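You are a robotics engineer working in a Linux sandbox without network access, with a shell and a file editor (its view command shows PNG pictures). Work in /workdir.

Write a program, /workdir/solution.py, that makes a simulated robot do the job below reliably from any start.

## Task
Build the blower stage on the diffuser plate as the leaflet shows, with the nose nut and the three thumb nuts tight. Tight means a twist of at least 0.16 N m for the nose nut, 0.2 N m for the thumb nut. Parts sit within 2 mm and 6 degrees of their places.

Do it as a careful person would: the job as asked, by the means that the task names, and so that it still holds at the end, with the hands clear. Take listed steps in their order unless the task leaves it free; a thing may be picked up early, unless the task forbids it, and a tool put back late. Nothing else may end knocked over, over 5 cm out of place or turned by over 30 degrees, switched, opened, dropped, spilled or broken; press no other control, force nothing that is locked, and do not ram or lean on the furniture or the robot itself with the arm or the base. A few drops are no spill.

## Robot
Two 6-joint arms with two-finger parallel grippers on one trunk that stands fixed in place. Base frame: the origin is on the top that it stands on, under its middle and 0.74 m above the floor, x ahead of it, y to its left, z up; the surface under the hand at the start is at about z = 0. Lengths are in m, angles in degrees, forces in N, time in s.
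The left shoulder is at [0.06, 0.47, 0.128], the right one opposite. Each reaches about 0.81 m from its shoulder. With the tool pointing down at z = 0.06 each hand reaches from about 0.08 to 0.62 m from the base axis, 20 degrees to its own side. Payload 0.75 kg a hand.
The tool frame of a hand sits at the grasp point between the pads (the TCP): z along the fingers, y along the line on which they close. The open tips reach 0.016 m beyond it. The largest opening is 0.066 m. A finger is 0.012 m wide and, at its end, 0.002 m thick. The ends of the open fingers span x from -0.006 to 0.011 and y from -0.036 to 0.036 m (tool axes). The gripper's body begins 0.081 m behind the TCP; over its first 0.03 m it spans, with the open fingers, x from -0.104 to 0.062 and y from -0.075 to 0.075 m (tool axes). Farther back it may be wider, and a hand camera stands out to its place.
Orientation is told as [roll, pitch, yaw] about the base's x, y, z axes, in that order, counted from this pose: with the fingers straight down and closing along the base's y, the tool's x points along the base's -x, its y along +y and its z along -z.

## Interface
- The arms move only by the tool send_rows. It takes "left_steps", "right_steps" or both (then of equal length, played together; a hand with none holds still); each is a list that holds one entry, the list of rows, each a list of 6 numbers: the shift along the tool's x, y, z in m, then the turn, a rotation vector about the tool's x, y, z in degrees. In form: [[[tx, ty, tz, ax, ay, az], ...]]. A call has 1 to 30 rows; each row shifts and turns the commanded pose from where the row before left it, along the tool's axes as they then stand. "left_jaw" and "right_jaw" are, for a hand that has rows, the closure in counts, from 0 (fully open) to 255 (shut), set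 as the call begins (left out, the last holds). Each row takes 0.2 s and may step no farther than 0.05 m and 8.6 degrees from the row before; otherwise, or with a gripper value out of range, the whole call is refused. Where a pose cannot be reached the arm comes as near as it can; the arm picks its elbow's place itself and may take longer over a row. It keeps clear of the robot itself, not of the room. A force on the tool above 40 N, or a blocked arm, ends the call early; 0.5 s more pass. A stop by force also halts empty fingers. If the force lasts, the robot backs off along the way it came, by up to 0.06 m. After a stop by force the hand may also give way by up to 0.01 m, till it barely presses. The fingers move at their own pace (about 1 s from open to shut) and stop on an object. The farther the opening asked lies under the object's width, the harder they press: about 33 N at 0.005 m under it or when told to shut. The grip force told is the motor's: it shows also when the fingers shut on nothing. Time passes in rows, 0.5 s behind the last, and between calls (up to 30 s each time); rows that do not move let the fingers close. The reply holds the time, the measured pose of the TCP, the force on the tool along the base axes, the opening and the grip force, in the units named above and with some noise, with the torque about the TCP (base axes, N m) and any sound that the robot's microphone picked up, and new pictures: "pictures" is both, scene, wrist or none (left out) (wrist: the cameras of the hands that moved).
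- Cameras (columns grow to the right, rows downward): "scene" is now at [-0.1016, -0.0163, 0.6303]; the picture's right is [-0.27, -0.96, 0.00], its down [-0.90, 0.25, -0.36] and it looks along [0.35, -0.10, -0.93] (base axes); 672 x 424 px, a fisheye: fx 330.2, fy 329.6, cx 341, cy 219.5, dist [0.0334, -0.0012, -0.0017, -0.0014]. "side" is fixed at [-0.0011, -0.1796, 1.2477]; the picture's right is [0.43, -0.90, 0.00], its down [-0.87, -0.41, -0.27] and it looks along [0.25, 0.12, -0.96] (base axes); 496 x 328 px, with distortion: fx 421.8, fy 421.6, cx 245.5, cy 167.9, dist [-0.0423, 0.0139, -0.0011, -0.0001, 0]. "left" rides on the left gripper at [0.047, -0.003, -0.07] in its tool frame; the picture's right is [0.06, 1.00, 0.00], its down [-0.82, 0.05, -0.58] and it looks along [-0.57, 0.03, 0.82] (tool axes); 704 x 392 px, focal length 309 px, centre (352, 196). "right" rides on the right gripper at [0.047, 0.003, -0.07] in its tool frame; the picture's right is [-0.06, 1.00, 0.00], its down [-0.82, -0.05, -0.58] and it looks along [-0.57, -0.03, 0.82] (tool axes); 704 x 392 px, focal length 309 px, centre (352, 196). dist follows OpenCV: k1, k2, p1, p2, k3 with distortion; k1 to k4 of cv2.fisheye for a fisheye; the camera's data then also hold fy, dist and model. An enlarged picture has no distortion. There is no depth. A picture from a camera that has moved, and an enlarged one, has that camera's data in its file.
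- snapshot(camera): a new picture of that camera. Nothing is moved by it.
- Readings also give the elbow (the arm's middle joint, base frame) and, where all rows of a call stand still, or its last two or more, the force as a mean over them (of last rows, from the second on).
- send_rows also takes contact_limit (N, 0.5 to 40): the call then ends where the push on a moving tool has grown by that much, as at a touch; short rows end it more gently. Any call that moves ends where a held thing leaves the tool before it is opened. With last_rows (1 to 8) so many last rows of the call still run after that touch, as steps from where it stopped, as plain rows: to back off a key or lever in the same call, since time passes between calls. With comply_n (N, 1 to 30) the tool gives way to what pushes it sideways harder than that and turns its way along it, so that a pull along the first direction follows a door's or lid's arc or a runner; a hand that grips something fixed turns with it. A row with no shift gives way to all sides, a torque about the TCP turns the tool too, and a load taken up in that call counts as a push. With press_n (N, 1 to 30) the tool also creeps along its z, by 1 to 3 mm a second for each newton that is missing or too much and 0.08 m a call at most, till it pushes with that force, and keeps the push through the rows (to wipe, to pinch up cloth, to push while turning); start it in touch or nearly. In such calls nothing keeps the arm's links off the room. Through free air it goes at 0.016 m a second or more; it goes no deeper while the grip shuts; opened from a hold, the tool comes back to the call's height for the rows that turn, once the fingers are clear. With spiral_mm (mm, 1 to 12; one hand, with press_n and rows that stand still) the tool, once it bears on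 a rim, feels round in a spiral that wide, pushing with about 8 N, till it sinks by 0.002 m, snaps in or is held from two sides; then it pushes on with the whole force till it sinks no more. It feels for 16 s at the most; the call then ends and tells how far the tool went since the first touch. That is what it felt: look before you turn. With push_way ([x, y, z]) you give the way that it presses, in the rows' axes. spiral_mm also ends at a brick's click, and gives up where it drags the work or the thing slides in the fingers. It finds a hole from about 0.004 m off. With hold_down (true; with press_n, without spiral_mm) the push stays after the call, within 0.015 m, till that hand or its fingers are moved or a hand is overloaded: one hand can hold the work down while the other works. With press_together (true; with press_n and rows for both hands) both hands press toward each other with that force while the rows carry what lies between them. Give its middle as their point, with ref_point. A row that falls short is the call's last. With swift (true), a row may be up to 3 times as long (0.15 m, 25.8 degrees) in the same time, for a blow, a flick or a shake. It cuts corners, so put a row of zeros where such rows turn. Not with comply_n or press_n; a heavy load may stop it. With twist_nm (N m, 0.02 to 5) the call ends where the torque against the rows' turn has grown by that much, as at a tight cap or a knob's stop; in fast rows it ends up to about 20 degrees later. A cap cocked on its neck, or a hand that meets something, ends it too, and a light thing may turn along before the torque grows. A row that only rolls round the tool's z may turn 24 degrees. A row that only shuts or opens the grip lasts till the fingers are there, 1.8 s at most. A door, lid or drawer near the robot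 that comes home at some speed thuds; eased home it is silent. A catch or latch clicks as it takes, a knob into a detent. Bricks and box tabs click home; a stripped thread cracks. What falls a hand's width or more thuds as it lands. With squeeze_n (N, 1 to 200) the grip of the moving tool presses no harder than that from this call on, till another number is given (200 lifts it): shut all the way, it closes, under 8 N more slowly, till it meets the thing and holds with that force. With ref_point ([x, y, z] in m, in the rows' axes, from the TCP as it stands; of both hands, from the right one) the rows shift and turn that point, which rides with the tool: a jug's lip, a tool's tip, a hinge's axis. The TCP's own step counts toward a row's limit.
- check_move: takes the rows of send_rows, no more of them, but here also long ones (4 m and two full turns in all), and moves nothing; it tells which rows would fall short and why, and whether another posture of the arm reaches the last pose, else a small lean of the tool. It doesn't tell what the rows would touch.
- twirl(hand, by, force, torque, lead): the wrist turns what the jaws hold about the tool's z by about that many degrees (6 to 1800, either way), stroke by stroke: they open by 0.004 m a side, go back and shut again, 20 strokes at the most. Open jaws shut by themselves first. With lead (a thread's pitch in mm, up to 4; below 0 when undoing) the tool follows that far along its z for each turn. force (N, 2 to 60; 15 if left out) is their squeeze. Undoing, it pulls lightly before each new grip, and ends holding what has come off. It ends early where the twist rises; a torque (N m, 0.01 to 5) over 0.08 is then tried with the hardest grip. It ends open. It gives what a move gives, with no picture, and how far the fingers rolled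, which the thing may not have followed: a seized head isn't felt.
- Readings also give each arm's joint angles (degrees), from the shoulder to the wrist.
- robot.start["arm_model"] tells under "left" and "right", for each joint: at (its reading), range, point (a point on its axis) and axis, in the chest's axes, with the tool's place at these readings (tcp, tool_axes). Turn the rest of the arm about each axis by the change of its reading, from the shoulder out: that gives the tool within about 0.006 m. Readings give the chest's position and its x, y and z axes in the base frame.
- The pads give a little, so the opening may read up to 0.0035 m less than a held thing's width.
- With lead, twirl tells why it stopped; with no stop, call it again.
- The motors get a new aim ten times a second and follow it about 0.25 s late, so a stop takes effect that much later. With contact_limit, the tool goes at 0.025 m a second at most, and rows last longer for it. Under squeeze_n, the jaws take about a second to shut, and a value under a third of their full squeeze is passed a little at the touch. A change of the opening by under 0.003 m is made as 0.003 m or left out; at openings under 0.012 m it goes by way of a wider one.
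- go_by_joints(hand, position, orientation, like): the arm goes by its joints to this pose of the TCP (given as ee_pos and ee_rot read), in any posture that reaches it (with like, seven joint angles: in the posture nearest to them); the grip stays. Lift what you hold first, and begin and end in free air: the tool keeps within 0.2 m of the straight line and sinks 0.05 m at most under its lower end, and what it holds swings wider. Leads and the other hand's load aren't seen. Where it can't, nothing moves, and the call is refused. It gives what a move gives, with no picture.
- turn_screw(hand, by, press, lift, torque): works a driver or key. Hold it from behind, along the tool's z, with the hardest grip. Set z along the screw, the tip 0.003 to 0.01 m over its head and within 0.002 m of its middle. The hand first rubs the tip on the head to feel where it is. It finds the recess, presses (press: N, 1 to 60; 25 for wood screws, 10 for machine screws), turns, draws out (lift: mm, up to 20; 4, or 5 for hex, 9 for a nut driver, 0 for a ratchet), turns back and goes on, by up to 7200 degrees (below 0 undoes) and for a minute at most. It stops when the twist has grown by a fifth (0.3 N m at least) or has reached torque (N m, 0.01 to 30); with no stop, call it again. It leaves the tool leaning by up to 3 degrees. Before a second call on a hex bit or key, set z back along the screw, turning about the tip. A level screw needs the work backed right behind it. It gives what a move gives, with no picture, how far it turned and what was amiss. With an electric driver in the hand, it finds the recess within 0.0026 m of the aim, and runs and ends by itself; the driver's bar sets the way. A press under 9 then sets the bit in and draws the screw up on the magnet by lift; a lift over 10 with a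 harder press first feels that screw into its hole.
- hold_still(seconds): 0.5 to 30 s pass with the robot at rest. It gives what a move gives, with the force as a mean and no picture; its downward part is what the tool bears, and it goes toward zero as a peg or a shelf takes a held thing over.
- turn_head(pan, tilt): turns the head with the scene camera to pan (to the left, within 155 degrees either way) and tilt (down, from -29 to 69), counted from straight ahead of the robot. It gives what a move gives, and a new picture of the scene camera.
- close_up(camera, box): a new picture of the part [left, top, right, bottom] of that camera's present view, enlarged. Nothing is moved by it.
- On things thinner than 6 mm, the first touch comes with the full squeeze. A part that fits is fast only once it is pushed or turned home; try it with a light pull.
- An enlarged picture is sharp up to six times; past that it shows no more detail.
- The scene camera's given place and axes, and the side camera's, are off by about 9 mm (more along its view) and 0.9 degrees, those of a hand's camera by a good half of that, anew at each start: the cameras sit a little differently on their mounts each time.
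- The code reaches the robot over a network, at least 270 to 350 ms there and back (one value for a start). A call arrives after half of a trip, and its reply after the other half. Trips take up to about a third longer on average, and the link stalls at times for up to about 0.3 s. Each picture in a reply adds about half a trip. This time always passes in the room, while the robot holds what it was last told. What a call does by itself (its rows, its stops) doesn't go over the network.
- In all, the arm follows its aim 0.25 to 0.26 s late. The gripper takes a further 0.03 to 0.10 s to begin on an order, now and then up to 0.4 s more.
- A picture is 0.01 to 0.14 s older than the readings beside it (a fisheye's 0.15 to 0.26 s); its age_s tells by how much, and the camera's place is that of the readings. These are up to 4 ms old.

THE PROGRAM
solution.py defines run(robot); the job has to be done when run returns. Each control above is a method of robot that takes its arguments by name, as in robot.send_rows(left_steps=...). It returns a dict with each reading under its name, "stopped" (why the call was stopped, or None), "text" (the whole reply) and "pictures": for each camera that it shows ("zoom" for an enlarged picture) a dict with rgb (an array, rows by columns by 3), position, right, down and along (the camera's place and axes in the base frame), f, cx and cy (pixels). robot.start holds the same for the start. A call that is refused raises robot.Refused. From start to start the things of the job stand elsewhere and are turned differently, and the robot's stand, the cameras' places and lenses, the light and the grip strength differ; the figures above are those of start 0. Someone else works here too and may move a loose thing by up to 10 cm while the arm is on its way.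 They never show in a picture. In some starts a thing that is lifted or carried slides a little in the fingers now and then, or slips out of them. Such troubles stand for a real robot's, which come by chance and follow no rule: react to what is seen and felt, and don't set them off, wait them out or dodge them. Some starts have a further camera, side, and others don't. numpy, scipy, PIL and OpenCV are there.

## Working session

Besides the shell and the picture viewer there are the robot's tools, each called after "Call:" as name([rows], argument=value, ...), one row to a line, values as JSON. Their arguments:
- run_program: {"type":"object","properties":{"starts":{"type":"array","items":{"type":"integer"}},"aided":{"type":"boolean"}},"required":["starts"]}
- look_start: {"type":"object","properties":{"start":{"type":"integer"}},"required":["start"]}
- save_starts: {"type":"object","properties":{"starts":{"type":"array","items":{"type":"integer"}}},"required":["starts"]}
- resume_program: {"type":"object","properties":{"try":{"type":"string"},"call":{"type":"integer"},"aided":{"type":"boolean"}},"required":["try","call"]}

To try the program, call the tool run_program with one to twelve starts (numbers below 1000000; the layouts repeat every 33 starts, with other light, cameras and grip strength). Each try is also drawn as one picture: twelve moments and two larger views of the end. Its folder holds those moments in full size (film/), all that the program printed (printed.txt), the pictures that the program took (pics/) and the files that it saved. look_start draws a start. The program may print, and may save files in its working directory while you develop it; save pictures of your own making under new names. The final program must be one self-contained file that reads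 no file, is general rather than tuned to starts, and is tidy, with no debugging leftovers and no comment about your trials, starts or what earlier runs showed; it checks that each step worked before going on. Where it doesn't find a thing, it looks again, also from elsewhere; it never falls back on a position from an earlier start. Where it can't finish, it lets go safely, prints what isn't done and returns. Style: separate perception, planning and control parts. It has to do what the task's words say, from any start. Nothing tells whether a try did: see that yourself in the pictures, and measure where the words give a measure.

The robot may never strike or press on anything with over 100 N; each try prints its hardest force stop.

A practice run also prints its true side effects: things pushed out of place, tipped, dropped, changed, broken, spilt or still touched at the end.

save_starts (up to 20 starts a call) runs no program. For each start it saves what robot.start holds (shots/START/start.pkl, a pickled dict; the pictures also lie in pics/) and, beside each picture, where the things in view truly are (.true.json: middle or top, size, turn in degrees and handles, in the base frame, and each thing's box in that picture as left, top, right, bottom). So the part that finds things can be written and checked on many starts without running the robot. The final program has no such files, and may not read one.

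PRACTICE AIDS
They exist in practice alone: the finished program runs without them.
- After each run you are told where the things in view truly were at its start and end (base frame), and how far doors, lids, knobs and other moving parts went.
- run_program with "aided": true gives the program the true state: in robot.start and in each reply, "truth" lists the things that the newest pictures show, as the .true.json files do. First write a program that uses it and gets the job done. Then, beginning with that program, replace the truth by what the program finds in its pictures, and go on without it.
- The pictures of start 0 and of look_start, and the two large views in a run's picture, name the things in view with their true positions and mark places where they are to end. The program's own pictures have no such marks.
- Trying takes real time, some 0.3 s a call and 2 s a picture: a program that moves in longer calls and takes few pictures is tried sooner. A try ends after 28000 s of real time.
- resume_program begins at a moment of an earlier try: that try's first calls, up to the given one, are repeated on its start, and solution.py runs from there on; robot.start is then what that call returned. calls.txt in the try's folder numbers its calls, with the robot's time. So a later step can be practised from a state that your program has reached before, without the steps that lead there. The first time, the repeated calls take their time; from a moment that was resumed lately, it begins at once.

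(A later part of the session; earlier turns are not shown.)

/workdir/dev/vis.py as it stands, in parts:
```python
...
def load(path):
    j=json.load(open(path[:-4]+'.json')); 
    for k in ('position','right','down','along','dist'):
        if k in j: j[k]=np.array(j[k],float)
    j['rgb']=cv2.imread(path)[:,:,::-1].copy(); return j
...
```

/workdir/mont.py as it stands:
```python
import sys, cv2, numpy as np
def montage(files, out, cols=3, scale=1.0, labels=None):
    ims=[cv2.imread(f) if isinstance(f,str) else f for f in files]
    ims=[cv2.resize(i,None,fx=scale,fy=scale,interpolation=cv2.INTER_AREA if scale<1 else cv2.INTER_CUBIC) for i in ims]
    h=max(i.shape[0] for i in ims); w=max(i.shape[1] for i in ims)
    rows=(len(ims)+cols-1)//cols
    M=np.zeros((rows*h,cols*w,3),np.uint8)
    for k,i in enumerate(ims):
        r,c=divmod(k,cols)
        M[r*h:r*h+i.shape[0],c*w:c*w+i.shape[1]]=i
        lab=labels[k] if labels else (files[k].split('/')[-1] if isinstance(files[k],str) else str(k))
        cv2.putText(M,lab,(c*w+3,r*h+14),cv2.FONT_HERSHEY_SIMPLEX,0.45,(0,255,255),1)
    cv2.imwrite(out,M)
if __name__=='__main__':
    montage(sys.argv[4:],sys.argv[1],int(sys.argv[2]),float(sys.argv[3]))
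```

View /workdir/v/a.png

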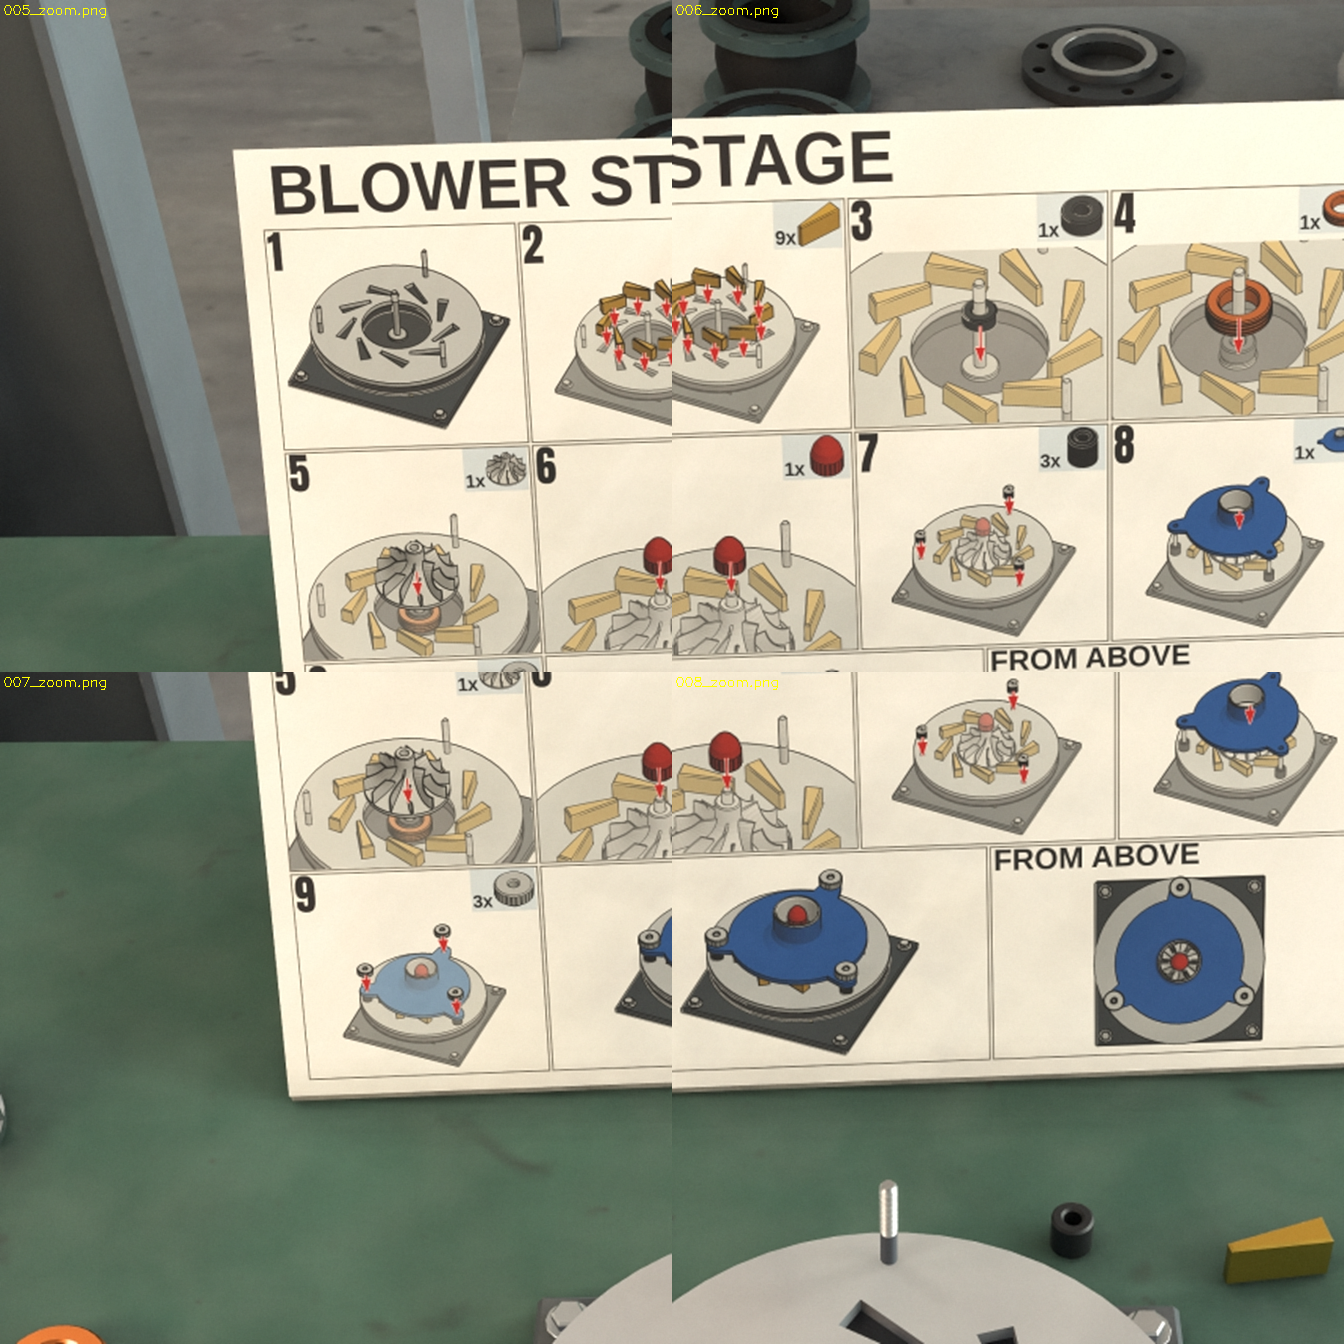

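View /workdir/runs/004_start0/pics/010_zoom.png

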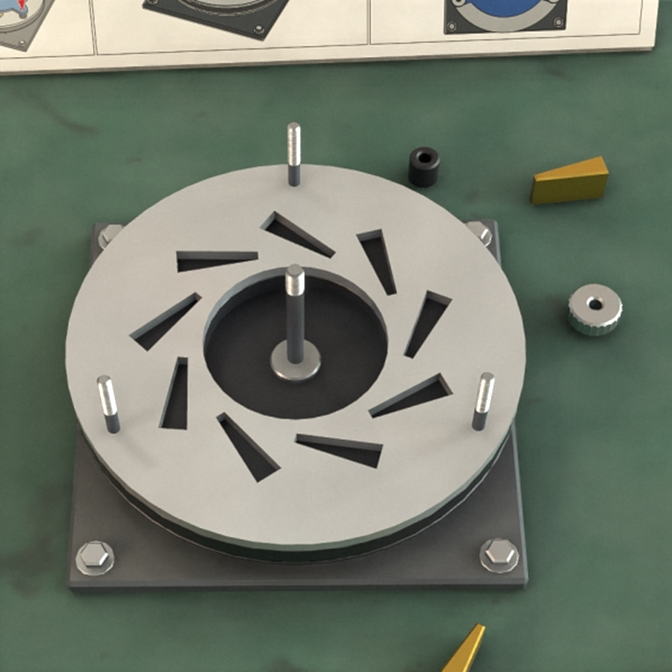

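```bash
cd /workdir && python3 -c "
import pickle,numpy as np
s=pickle.load(open('shots/0/start.pkl','rb'))
print([k for k in s])
for h in ('left','right'):
    m=s['arm_model'][h]
    print(h,{k:v for k,v in m.items() if k!='joints'})
    for j in m['joints']: print('  ',j)
print(s['text'][:1500])
for i in range(0,33,4):
    s=pickle.load(open(f'shots/{i}/start.pkl','rb'))
    print(i,s['chest position'],s['chest axes'][0],s['arm_model']['left']['joints'][0]['point'],s['arm_model']['right']['joints'][0]['point'],{c:(p['f'],p['rgb'].shape[:2],p['cx'],p['cy']) for c,p in s['pictures'].items()})
"; python3 dev/an3.py runs/006_start0 | cut -c1-200
```

```text
['stopped', 'text', 'clock', 'left_ee_pos', 'left_ee_rot', 'left_wrist_force', 'left_ft_torque', 'left_opening', 'left_grasp_force', 'left_joint angles', 'left_elbow', 'right_ee_pos', 'right_ee_rot', 'right_wrist_force', 'right_ft_torque', 'right_opening', 'right_grasp_force', 'right_joint angles', 'right_elbow', 'chest position', 'chest axes', 'head pan, tilt', 'pictures', 'arm_model']
left {'at': [26.51, 0.07, 0.0, 84.06, -0.08, 96.48, 26.41], 'range': [[-175.0, 175.0], [-104.0, 70.0], [0.0, 0.0], [2.0, 178.0], [-175.0, 175.0], [-105.0, 126.0], [-175.0, 175.0]], 'point': [[0.06, 0.47, -0.048], [0.06, 0.47, 0.0], [0.06, 0.47, 0.0], [0.1136, 0.4433, 0.3], [0.2916, 0.3545, 0.3204], [0.3806, 0.3101, 0.3307], [0.3797, 0.3107, 0.2259]], 'axis': [[0.0, 0.0, -1.0], [0.4464, 0.8948, 0.0], [0.0, 0.0, 0.0], [0.4464, 0.8948, 0.0], [-0.8901, 0.444, -0.1023], [0.4463, 0.8949, 0.0014], [0.0088, -0.006, 0.9999]], 'slides': [False, False, False, False, False, False, False], 'tcp': [0.3789, 0.3112, 0.1309], 'tool_axes': [[-1.0, 0.0008, 0.0081], [0.0008, 1.0, 0.006], [-0.008, 0.006, -1.0]]}
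left [[0.0604, -0.8161, -0.5747], [0.9982, 0.0498, 0.0342], [0.0007, -0.5758, 0.8176]] [ 47.0385  -2.6184 -70.9376]
[ 0.0024 -0.1927  0.2217 -0.0087 -0.1407 -0.0283] [0.0275 0.0576 0.0781 0.0526 0.062  0.0706]
right [[-0.0594, -0.8168, -0.5739], [0.9982, -0.0476, -0.0356], [0.0017, -0.575, 0.8182]] [ 47.8025   2.8083 -69.5556]
[ 0.0139 -0.0861  0.0342 -0.055   0.0528  0.0817] [0.0308 0.048  0.0737 0.0625 0.063  0.0556]
right ['cr', 'ct', 'pl', 'dq'] rms [0.47 0.53 1.03 0.05 0.05 0.04]
     cr [-0.31  0.49 -1.32]
     ct [ 5.78 -2.94 -9.5 ]
     pl [ -6.34  -2.01  10.42 -12.74]
     dq [ 0.58  0.51 -0.15 -3.28 -3.01 -1.37]
right ['cr', 'ct', 'pl', 'dq', 'sc'] rms [0.2  0.26 0.42 0.05 0.06 0.03]
right ['cr', 'ct', 'pl', 'dq', 'sc', 'sag'] rms [0.2  0.26 0.41 0.04 0.06 0.03]
     cr [-0.32  0.47 -1.3 ]
     ct [ 2.67 -2.95 -1.14]
     pl [ -6.58  -2.92  10.88 -13.07]
     dq [ 0.62  0.18 -0.27 -3.27 -2.94 -1.34]
     sc [-31.97]
     sag [ 0.09 -0.05  0.39]
right ['cr', 'ct', 'pl', 'dq', 'sc', 'sag', 'wsag'] rms [0.2  0.26 0.41 0.04 0.04 0.03]
right ['cr', 'ct', 'pl', 'dq', 'sc', 'gain'] rms [0.21 0.25 0.41 0.04 0.04 0.02]
     cr [-0.33  0.47 -1.3 ]
     ct [ 2.66 -2.97 -1.43]
     pl [ -6.45  -2.73  10.61 -13.09]
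     dq [ 0.62  0.25  0.13 -3.27 -3.03 -1.34]
     sc [-32.64]
     gain [-2.74 -0.05 -0.63 -2.11  0.51 -0.04]
right ['cr', 'ct', 'pl', 'dq', 'sc', 'br'] rms [0.2  0.24 0.17 0.04 0.04 0.03]
     cr [-0.32  0.48 -1.26]
     ct [ 2.31 -2.94 -0.32]
     pl [ -7.03  -2.29  10.69 -13.61]
     dq [ 0.63  0.04  0.06 -3.12 -2.93 -1.32]
     sc [-35.26]
     br [-0.27 -0.07]
right ['cr', 'ct', 'pl', 'dq', 'sc', 'len'] rms [0.13 0.18 0.27 0.05 0.06 0.02]
right ['cr', 'ct', 'pl', 'dq', 'sc', 'sag', 'wsag', 'gain', 'len', 'br'] rms [0.16 0.2  0.13 0.04 0.04 0.02]
     cr [-0.32  0.48 -1.26]
     ct [ -6.69  -2.92 -23.55]
     pl [-53.62 -85.05  24.94 -13.51]
     dq [ 0.64 -2.89  3.14 -3.12 -2.97 -1.31]
     sc [-208.35]
     sag [-0.35  0.63 -0.53]
     wsag [-0.02 -0.18]
     gain [-2.11  2.87 -2.67 -0.42 -1.9   0.02]
     len [-55.44 -53.35  -0.  ]
     br [-0.26 -0.07]
left ['cr', 'ct', 'pl', 'dq'] rms [0.48 0.38 1.11 0.04 0.04 0.02]
     cr [-0.23 -0.34  0.86]
     ct [ 1.43 -1.26 -7.62]
     pl [-11.8    5.98  10.     0.9 ]
     dq [ 0.17  0.25 -0.05  1.51 -0.7   0.9 ]
left ['cr', 'ct', 'pl', 'dq', 'sc'] rms [0.13 0.2  0.14 0.03 0.05 0.02]
left ['cr', 'ct', 'pl', 'dq', 'sc', 'sag'] rms [0.13 0.19 0.14 0.03 0.05 0.02]
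     cr [-0.24 -0.32  0.84]
     ct [-2.23 -1.1   2.31]
     pl [-11.38   6.37   9.18   1.45]
     dq [ 0.13 -0.26  0.27  1.52 -0.71  0.86]
     sc [-38.87]
     sag [ 0.02  0.39 -0.19]
left ['cr', 'ct', 'pl', 'dq', 'sc', 'sag', 'wsag'] rms [0.13 0.2  0.14 0.03 0.03 0.02]
left ['cr', 'ct', 'pl', 'dq', 'sc', 'gain'] rms [0.13 0.2  0.14 0.03 0.03 0.02]
     cr [-0.25 -0.32  0.83]
     ct [-2.12 -1.11  2.21]
     pl [-11.21   6.01   8.59   1.5 ]
     dq [ 0.12  0.22  0.02  1.52 -0.72  0.86]
     sc [-37.58]
     gain [-1.03  1.36  1.7  -2.17  1.8  -0.15]
left ['cr', 'ct', 'pl', 'dq', 'sc', 'br'] rms [0.13 0.19 0.11 0.03 0.03 0.02]
     cr [-0.26 -0.33  0.82]
     ct [-2.2  -1.13  2.07]
     pl [-11.53   6.11   9.24   1.58]
     dq [ 0.13 -0.04  0.04  1.46 -0.7   0.86]
     sc [-38.82]
     br [0.22 0.06]
left ['cr', 'ct', 'pl', 'dq', 'sc', 'len'] rms [0.12 0.17 0.13 0.03 0.05 0.02]
left ['cr', 'ct', 'pl', 'dq', 'sc', 'sag', 'wsag', 'gain', 'len', 'br'] rms [0.12 0.17 0.1  0.03 0.02 0.01]
     cr [-0.26 -0.33  0.82]
     ct [ -6.47  -0.77 -10.82]
     pl [-36.53  51.24  16.93   1.46]
     dq [ 0.12 -1.47  1.16  1.47 -0.65  0.86]
     sc [-131.09]
     sag [0.15 0.12 0.  ]
     wsag [-0.15  0.02]
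     gain [ 0.79 -1.23  1.97 -1.42  2.05 -0.02]
     len [-30.24 -29.35   0.  ]
     br [0.28 0.09]Traceback (most recent call last):
  File "<string>", line 8, in <module>
    for j in m['joints']: print('  ',j)
             ~^^^^^^^^^^
KeyError: 'joints'
```

```bash
cd /workdir && python3 -c "
import pickle,numpy as np
for i in range(0,33,4):
    s=pickle.load(open(f'shots/{i}/start.pkl','rb'))
    print(i,s['chest position'],s['chest axes'][0],s['arm_model']['left']['point'][1],s['arm_model']['right']['point'][1],s['head pan, tilt'],{c:(p['f'],p['rgb'].shape[:2],p['cx'],p['cy']) for c,p in s['pictures'].items()})
P=pickle.load(open('dev/plates.pkl','rb'))
print({k:(v[0][:2].round(2).tolist(),round(float(v[1]),1)) for k,v in P.items()})
"; cat dev/an4.py; python3 mont.py v/a.png 4 0.6 shots/{1,2,3,5,7,9,12,18,22,25,28,30}/pics/000_scene.png
```

```text
0 [-0.0, -0.0, 0.128] [1.0, 0.0004, 0.0] [0.06, 0.47, 0.0] [0.06, -0.47, 0.0] [-15.6, 68.8] {'scene': (330.2, (424, 672), 341.0, 219.5), 'right': (309.2, (392, 704), 352.0, 196.0), 'left': (309.2, (392, 704), 352.0, 196.0), 'side': (421.8, (328, 496), 245.5, 167.9)}
4 [-0.0, -0.0, 0.1281] [1.0, 0.0004, 0.0] [0.06, 0.47, 0.0] [0.06, -0.47, 0.0] [9.6, 68.8] {'scene': (330.2, (424, 672), 341.0, 219.5), 'right': (309.2, (392, 704), 352.0, 196.0), 'left': (309.2, (392, 704), 352.0, 196.0), 'side': (422.5, (328, 496), 245.5, 167.9)}
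8 [-0.0002, 0.0002, 0.128] [1.0, 0.0004, 0.0] [0.06, 0.47, 0.0] [0.06, -0.47, 0.0] [-15.0, 43.7] {'scene': (330.2, (424, 672), 341.0, 219.5), 'right': (309.2, (392, 704), 352.0, 196.0), 'left': (309.2, (392, 704), 352.0, 196.0), 'side': (422.5, (328, 496), 245.5, 167.9)}
12 [-0.0, -0.0001, 0.1279] [1.0, 0.0, 0.0] [0.06, 0.47, 0.0] [0.06, -0.47, 0.0] [-4.8, 68.8] {'scene': (330.2, (424, 672), 341.0, 219.5), 'right': (309.2, (392, 704), 352.0, 196.0), 'left': (309.2, (392, 704), 352.0, 196.0), 'side': (422.5, (328, 496), 245.5, 167.9)}
16 [-0.0001, -0.0001, 0.128] [1.0, 0.0004, 0.0] [0.06, 0.47, 0.0] [0.06, -0.47, 0.0] [-8.1, 66.5] {'scene': (330.2, (424, 672), 341.0, 219.5), 'right': (309.2, (392, 704), 352.0, 196.0), 'left': (309.2, (392, 704), 352.0, 196.0), 'side': (422.5, (328, 496), 245.5, 167.9)}
20 [0.0, 0.0001, 0.1278] [1.0, 0.0, 0.0] [0.06, 0.47, 0.0] [0.06, -0.47, 0.0] [-7.9, 68.8] {'scene': (330.2, (424, 672), 341.0, 219.5), 'right': (309.2, (392, 704), 352.0, 196.0), 'left': (309.2, (392, 704), 352.0, 196.0), 'side': (399.5, (328, 496), 245.5, 167.9)}
24 [0.0, 0.0, 0.1279] [1.0, 0.0, 0.0] [0.06, 0.47, 0.0] [0.06, -0.47, 0.0] [-16.4, 53.4] {'scene': (330.2, (424, 672), 341.0, 219.5), 'right': (309.2, (392, 704), 352.0, 196.0), 'left': (309.2, (392, 704), 352.0, 196.0), 'side': (387.0, (328, 496), 245.5, 167.9)}
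28 [-0.0001, -0.0002, 0.1281] [1.0, 0.0, 0.0] [0.06, 0.47, 0.0] [0.06, -0.47, 0.0] [-2.7, 56.2] {'scene': (330.2, (424, 672), 341.0, 219.5), 'right': (309.2, (392, 704), 352.0, 196.0), 'left': (309.2, (392, 704), 352.0, 196.0), 'side': (371.7, (328, 496), 245.5, 167.9)}
32 [0.0001, -0.0001, 0.1279] [1.0, 0.0, 0.0] [0.06, 0.47, 0.0] [0.06, -0.47, 0.0] [7.7, 54.4] {'scene': (330.2, (424, 672), 341.0, 219.5), 'right': (309.2, (392, 704), 352.0, 196.0), 'left': (309.2, (392, 704), 352.0, 196.0), 'side': (422.5, (328, 496), 245.5, 167.9)}
{0: ([0.31, 0.0], -0.5), 1: ([0.31, -0.1], -0.6), 2: ([0.31, -0.05], -0.3), 3: ([0.31, -0.1], -0.6), 4: ([0.31, 0.0], -0.6), 5: ([0.31, 0.0], -0.4), 6: ([0.31, -0.1], -0.5), 7: ([0.31, -0.1], -0.4), 8: ([0.31, -0.1], -0.6), 9: ([0.26, -0.1], -0.6), 10: ([0.31, -0.1], -0.4), 11: ([0.31, 0.0], -0.7), 12: ([0.31, -0.1], -0.6), 13: ([0.31, 0.0], -0.5), 14: ([0.26, -0.05], -0.4), 15: ([0.31, -0.1], -0.3), 16: ([0.31, -0.1], -0.6), 17: ([0.31, -0.1], -0.4), 18: ([0.31, 0.1], -1.0), 19: ([0.31, -0.05], -0.5), 20: ([0.31, -0.05], -0.5), 21: ([0.26, -0.05], -0.6), 22: ([0.31, 0.1], -0.4), 23: ([0.26, -0.05], -0.7), 24: ([0.31, -0.05], -0.6), 25: ([0.31, 0.1], -0.4), 26: ([0.31, -0.0], -0.9), 27: ([0.31, -0.1], -0.7), 28: ([0.31, 0.1], -0.5), 29: ([0.31, -0.1], -0.5), 30: ([0.31, -0.1], -0.6), 31: ([0.31, -0.1], -0.6), 32: ([0.31, 0.0], -0.4)}
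import sys; sys.path.insert(0,'/workdir/dev')
from platefit0 import *
from xlib import *
G={'rc': 62.63, 'ac': -1.8, 'dirn': 55.55, 'L': 40.19, 'w1': 13.33, 'w0': 4.83, 'rb': 44.39, 'ro': 110.0}
for k in ('rc','L','w1','w0','rb','ro'): G[k]*=106/110
print(G)
out={}
for s in range(33):
    r=pickle.load(open(f'/workdir/shots/{s}/start.pkl','rb')); p=r['pictures']['scene']
    T=json.load(open(f'/workdir/shots/{s}/pics/000_scene.true.json'))['things']
    # camera correction from true boxes
    R,t=camRt(p)
    X=np.array([x['centre'] for x in T if 'box' in x and x['name']!='inlet shroud']); U=np.array([[(x['box'][0]+x['box'][2])/2,(x['box'][1]+x['box'][3])/2] for x in T if 'box' in x and x['name']!='inlet shroud'])
    rr=least_squares(lambda x:np.r_[(proj(p,X,(Rot.from_rotvec(x[:3]).as_matrix()@R,t+x[3:]))+0.5-U).ravel(),x[:3]*60,x[3:]*100],np.zeros(6),loss='cauchy')
    R=Rot.from_rotvec(rr.x[:3]).as_matrix()@R; t=t+rr.x[3:]
    c=np.array([0.32,0,0.05]); Rt0=(R,t-c); Rt=coarse(p,Rt0,G)
    gray=p['rgb'].astype(np.float32).mean(2); P,N=model(G)
    for reach in (3,2,2,1.5):
        e,n,ok=edges(p,gray,Rt,P,N,reach)
        q=least_squares(lambda x:((proj(p,P[ok],upd(Rt,np.r_[0,0,x,0]))-e[ok])*n[ok]).sum(1),np.zeros(3),loss='cauchy',f_scale=.5)
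        Rt=upd(Rt,np.r_[0,0,q.x,0])
    D=R@Rt[0].T; o=t-D@Rt[1]; yaw=np.degrees(np.arctan2(D[1,0],D[0,0]))
    out[s]=(o,yaw)
    far=o+D@[0.093,0,0]
    print(s,o.round(3),round(yaw,1),round(np.median(abs(q.fun)),2),'centre L,R',[round(np.hypot(*(o-SH[h])[:2]),3) for h in SH],'studs',[[round(float(np.hypot(*(o+D@Rz(a)@[0.093,0,0]-SH[h])[:2])),3) for h in SH] for a in np.radians([0,120,240])],np.degrees(rr.x[:3]).round(1),(rr.x[3:]*1000).round())
pickle.dump(out,open('/workdir/dev/plates.pkl','wb'))
```

View /workdir/v/a.png

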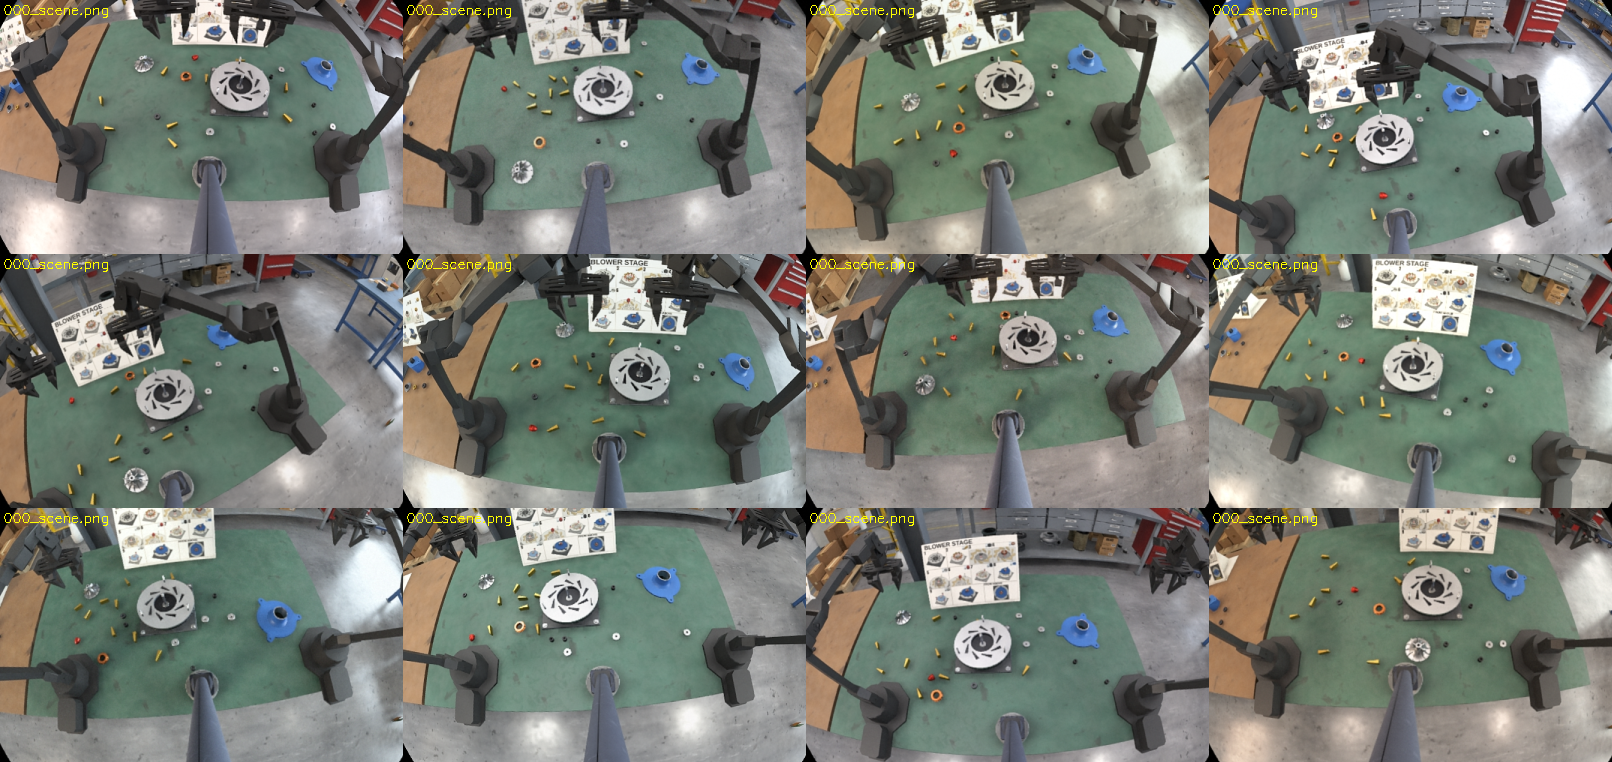

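```bash
mkdir -p /workdir/src && cd /workdir/src && cat > a_base.py <<'EOF'
"""Builds the blower stage on the diffuser plate."""
import math

import cv2
import numpy as np
from scipy.ndimage import gaussian_filter1d
from scipy.optimize import least_squares
from scipy.spatial.transform import Rotation

MM = 1e-3
DEG = math.pi / 180
UP = np.array([0.0, 0.0, 1.0])


class Trouble(Exception):
    """A step did not work."""


# ======================================================================================
# Geometry. Poses are 4 x 4 matrices; lengths are in m and angles in radians.
# ======================================================================================

def rot(vector):
    return cv2.Rodrigues(np.asarray(vector, float))[0]


def rotvec(matrix):
    return Rotation.from_matrix(matrix).as_rotvec()


def rot_x(angle):
    c, s = math.cos(angle), math.sin(angle)
    return np.array([[1, 0, 0], [0, c, -s], [0, s, c]])


def rot_y(angle):
    c, s = math.cos(angle), math.sin(angle)
    return np.array([[c, 0, s], [0, 1, 0], [-s, 0, c]])


def rot_z(angle):
    c, s = math.cos(angle), math.sin(angle)
    return np.array([[c, -s, 0], [s, c, 0], [0, 0, 1]])


def pose(rotation=None, position=(0, 0, 0)):
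    matrix = np.eye(4)
    if rotation is not None:
        matrix[:3, :3] = rotation
    matrix[:3, 3] = position
    return matrix


def inverse(frame):
    return pose(frame[:3, :3].T, -frame[:3, :3].T @ frame[:3, 3])


def transform(frame, points):
    return np.asarray(points, float) @ frame[:3, :3].T + frame[:3, 3]


def nudged(frame, step):
    """The frame after a shift step[:3] and a turn step[3:], both in its own axes."""
    return frame @ pose(rot(step[3:]), step[:3])


def step_between(first, second):
    """The step that nudges the first frame into the second."""
    change = inverse(first) @ second
    return np.r_[change[:3, 3], rotvec(change[:3, :3])]


def shifted(frame, shift):
    return pose(frame[:3, :3], frame[:3, 3] + shift)


def raised(frame, height):
    return shifted(frame, UP * height)


def heading(angle):
    return np.array([math.cos(angle), math.sin(angle), 0.0])


def yaw_of(frame):
    return math.atan2(frame[1, 0], frame[0, 0])


def tilt_of(frame):
    return math.acos(np.clip(frame[2, 2], -1, 1))


def wrap(angle, period=2 * math.pi):
    return (angle + period / 2) % period - period / 2


def unit(vectors):
    return vectors / np.maximum(np.linalg.norm(vectors, axis=-1, keepdims=True), 1e-12)


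def circle(radius, height, count):
    angles = np.arange(count) * 2 * math.pi / count
    return np.c_[radius * np.cos(angles), radius * np.sin(angles), np.full(count, height)]


FINGERS_DOWN = np.diag([-1.0, 1.0, -1.0])


def tool_down(position, yaw, lean=0.0):
    """A tool pose with the fingers down, leant about their closing line."""
    return pose(rot_z(yaw) @ FINGERS_DOWN @ rot_y(lean), position)

EOF
cat > c_kin.py <<'EOF'

# ======================================================================================
# Kinematics: the arms as they are read, and as the hand cameras show them to be.
# ======================================================================================

UPPER_ARM = np.array([0.05955, 0.0, 0.3])
FOREARM = 0.3
HAND = 0.1998
ELBOW_CRANK = math.atan2(UPPER_ARM[0], UPPER_ARM[2])
JOINT_LOW = np.radians([-175, -100, 14, -170, -100, -172])
JOINT_HIGH = np.radians([175, 68, 170, 170, 122, 172])


def arm_frames(joints):
    """The elbow, the wrist and the tool pose, seen from the shoulder."""
    axes = rot_z(joints[0]) @ rot_y(joints[1])
    elbow = axes @ UPPER_ARM
    axes = axes @ rot_y(joints[2])
    wrist = elbow + axes[:, 2] * FOREARM
    axes = axes @ rot_z(joints[3]) @ rot_y(joints[4]) @ rot_z(joints[5])
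    return elbow, wrist, pose(axes, wrist + axes[:, 2] * HAND)


def forward(joints):
    return arm_frames(joints)[2]


def shoulder_and_elbow(reach, height):
    """The two joint angles that bring the wrist to this reach and height, or None."""
    upper = np.linalg.norm(UPPER_ARM)
    cosine = (reach ** 2 + height ** 2 - upper ** 2 - FOREARM ** 2) / (2 * upper * FOREARM)
    if abs(cosine) > 1:
        return None
    bend = math.acos(cosine)
    inner = math.atan2(FOREARM * math.sin(bend), upper + FOREARM * math.cos(bend))
    return math.atan2(reach, height) - inner - ELBOW_CRANK, bend + ELBOW_CRANK


def backward(tool):
    """The joints for a tool pose seen from the shoulder, or None."""
    wrist = tool[:3, 3] - tool[:3, 2] * HAND
    pair = shoulder_and_elbow(math.hypot(wrist[0], wrist[1]), wrist[2])
    if pair is None:
        return None
    waist = math.atan2(wrist[1], wrist[0])
    rest = (rot_z(waist) @ rot_y(sum(pair))).T @ tool[:3, :3]
    return np.array([waist, *pair, math.atan2(rest[1, 2], rest[0, 2]),
                     math.acos(np.clip(rest[2, 2], -1, 1)), math.atan2(rest[2, 1], -rest[2, 0])])


def blend(first, second, share):
    """Joints between two postures, such that the wrist keeps its level and the tool its lean."""
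    joints = first + (second - first) * share
    wrist_a, wrist_b = arm_frames(first)[1], arm_frames(second)[1]
    ends = np.array([[math.hypot(w[0], w[1]), w[2]] for w in (wrist_a, wrist_b)])
    pair = shoulder_and_elbow(*(ends[0] + (ends[1] - ends[0]) * share))
    if pair is not None:
        joints[4] += joints[1] + joints[2] - sum(pair)
        joints[1:3] = pair
    return joints


def camera_mount(side):
    """Where a hand's camera is meant to sit in the tool frame."""
    sign = 1 if side == "right" else -1
    along = unit(np.array([-0.574, -0.035 * sign, 0.818]))
    right = unit(np.array([-0.060 * sign, 0.998, 0.001 * sign]))
    down = unit(np.cross(along, right))
    return pose(np.c_[np.cross(down, along), down, along], [0.0473, 0.0028 * sign, -0.0702])


class ArmModel:
    """Maps an arm's joint readings to true poses in the plate's frame.

    The unknowns are the joints' offsets, their sag, the shoulder's pose and the camera's seat.
    They are fitted to the camera poses that pictures of the plate give.
    """

    SPREAD = np.r_[np.radians([1.5, 1.5, 1.5, 4, 4, 4]), np.radians([0.3, 0.3, 0.3]),
                   [0.015] * 3, np.radians([0.7, 0.7, 1.5]), [0.004] * 3, np.radians([0.5] * 3)]
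    FLOOR = np.r_[[0.15 * MM] * 3, [0.04 * DEG] * 3]

    def __init__(self, side, shoulder):
        self.rough_base, self.rough_mount = shoulder, camera_mount(side)
        self.sightings = []
        self._adopt(np.zeros(len(self.SPREAD)))

    def _adopt(self, unknowns):
        self.unknowns = unknowns
        values = unknowns * self.SPREAD
        self.offsets, self.sag = values[:6], values[6:9]
        self.base = nudged(self.rough_base, values[9:15])
        self.mount = nudged(self.rough_mount, values[15:21])

    def _error(self, joints):
        upper, fore = math.sin(joints[1] + ELBOW_CRANK), math.sin(joints[1] + joints[2])
        hand = math.sin(joints[1] + joints[2] + joints[4])
        return self.offsets + np.array([0, self.sag[0] * (upper + 0.6 * fore), self.sag[1] * fore,
                                        0, self.sag[2] * hand, 0])

    def tool(self, joints):
        return self.base @ forward(joints + self._error(joints))

    def camera(self, joints):
        return self.tool(joints) @ self.mount

    def links(self, joints):
        """The true places of the shoulder, the elbow and the wrist."""
        elbow, wrist, _ = arm_frames(joints + self._error(joints))
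        return transform(self.base, [np.zeros(3), elbow, wrist])

    def joints(self, tool):
        """The readings at which the tool truly has this pose, or None if it is out of reach."""
        true = backward(inverse(self.base) @ tool)
        if true is None:
            return None
        joints = true - self._error(true - self._error(true))
        return joints if np.all((joints > JOINT_LOW) & (joints < JOINT_HIGH)) else None

    def learn(self, joints, camera, covariance):
        """Takes in one camera pose, seen at these joint readings, and fits the unknowns anew."""
        weight = np.linalg.cholesky(np.linalg.inv(covariance + np.diag(self.FLOOR ** 2))).T
        self.sightings.append((joints, camera, weight))

        def misfit(unknowns):
            self._adopt(unknowns)
            return np.concatenate([unknowns] + [w @ step_between(seen, self.camera(q))
                                                for q, seen, w in self.sightings])

        self._adopt(least_squares(misfit, self.unknowns, loss="soft_l1", f_scale=3, max_nfev=8).x)

EOF
python3 - <<'EOF'
import pickle,sys,numpy as np
src=open('/workdir/src/a_base.py').read()+open('/workdir/src/c_kin.py').read(); exec(src)
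log=pickle.load(open('/workdir/runs/006_start0/log.pkl','rb'))
SG={'left':np.array([-1,1,1,-1,1,-1.]),'right':np.ones(6)}
for h,sy in(('left',.47),('right',-.47)):
    D=[]
    for n,k,r in log:
        if h+'_ee_pos' in r and (h+'_steps' in k):
            T=pose(Rotation.from_euler('xyz',r[h+'_ee_rot'],degrees=True).as_matrix()@FINGERS_DOWN,np.array(r[h+'_ee_pos'])-[0.06,sy,0.128])
            D.append(np.degrees(backward(T))-np.delete(r[h+'_joint angles'],2)*SG[h])
    print(h,len(D),np.mean(D,0).round(3),np.std(D,0).round(3))
    print(camera_mount(h).round(4))
print([ (n,{a:b for a,b in k.items() if 'steps' not in a}) for n,k,r in log[:6]])
print(log[5][2]['text'] if 'text' in log[5][2] else '')
print(log[4][2])
EOF
```

```text
left 42 [-0.004 -0.009 -0.006  0.009 -0.001 -0.045] [0.038 0.045 0.065 0.063 0.065 0.053]
[[ 5.980e-02 -8.166e-01 -5.741e-01  4.730e-02]
 [ 9.982e-01  4.850e-02  3.500e-02 -2.800e-03]
 [-7.000e-04 -5.751e-01  8.181e-01 -7.020e-02]
 [ 0.000e+00  0.000e+00  0.000e+00  1.000e+00]]
right 104 [ 0.005 -0.011 -0.011 -0.024 -0.001  0.065] [0.028 0.047 0.068 0.047 0.059 0.047]
[[-5.980e-02 -8.166e-01 -5.741e-01  4.730e-02]
 [ 9.982e-01 -4.850e-02 -3.500e-02  2.800e-03]
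 [ 7.000e-04 -5.751e-01  8.181e-01 -7.020e-02]
 [ 0.000e+00  0.000e+00  0.000e+00  1.000e+00]]
[('start', {}), ('go_by_joints', {'hand': 'left', 'position': [0.2, 0.5, 0.25], 'orientation': [0.0, 0.0, 0.0]}), ('go_by_joints', {'hand': 'right', 'position': [0.29, -0.03, 0.17], 'orientation': [0.0, 0.0, 20.0]}), ('send_rows', {}), ('close_up', {'camera': 'right', 'box': [176, 0, 528, 196]}), ('send_rows', {})]
clock: 6.1
left_ee_pos: [0.2024, 0.5005, 0.2477]
left_ee_rot: [-0.1, 0.8, -0.1]
left_wrist_force: [4.1, 0.3, 2.7]
left_ft_torque: [0.06, -0.14, 0.03]
left_opening: 0.066
left_grasp_force: 0.2
left_joint angles: [-12.0, -40.0, 0.0, 120.1, -0.1, 100.7, -12.2]
left_elbow: [-0.084, 0.4389, 0.3957]
right_ee_pos: [0.2855, -0.0273, 0.1482]
right_ee_rot: [-1.9, 1.9, 20.6]
right_wrist_force: [2.6, 5.2, -1.4]
right_ft_torque: [0.09, -0.06, 0.01]
right_opening: 0.066
right_grasp_force: 0.1
right_joint angles: [63.0, 31.1, 0.0, 60.1, -0.1, 91.5, 42.3]
right_elbow: [0.153, -0.286, 0.354]
right joints allow a turn about the tool's z of: [130.0, -210.0]
chest position: [-0.0, -0.0, 0.128]
chest axes: [[1.0, 0.0, 0.0], [0.0, 1.0, 0.0], [0.0, 0.0, 1.0]]
head pan, tilt: [-15.6, 68.8]
{'stopped': None, 'text': '2.00 times; it has an f, cx and cy of its own', '2.00 times; it has an f, cx and cy of its own': '', 'pictures': {'zoom': {'position': array([ 0.2407, -0.0386,  0.2189]), 'right': array([-0.2953,  0.9547, -0.0375]), 'down': array([0.7929, 0.2668, 0.5479]), 'along': array([ 0.5331,  0.132 , -0.8356]), 'f': 618.4, 'cx': 352.0, 'cy': 392.0, 'age_s': 0.013}}}
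```

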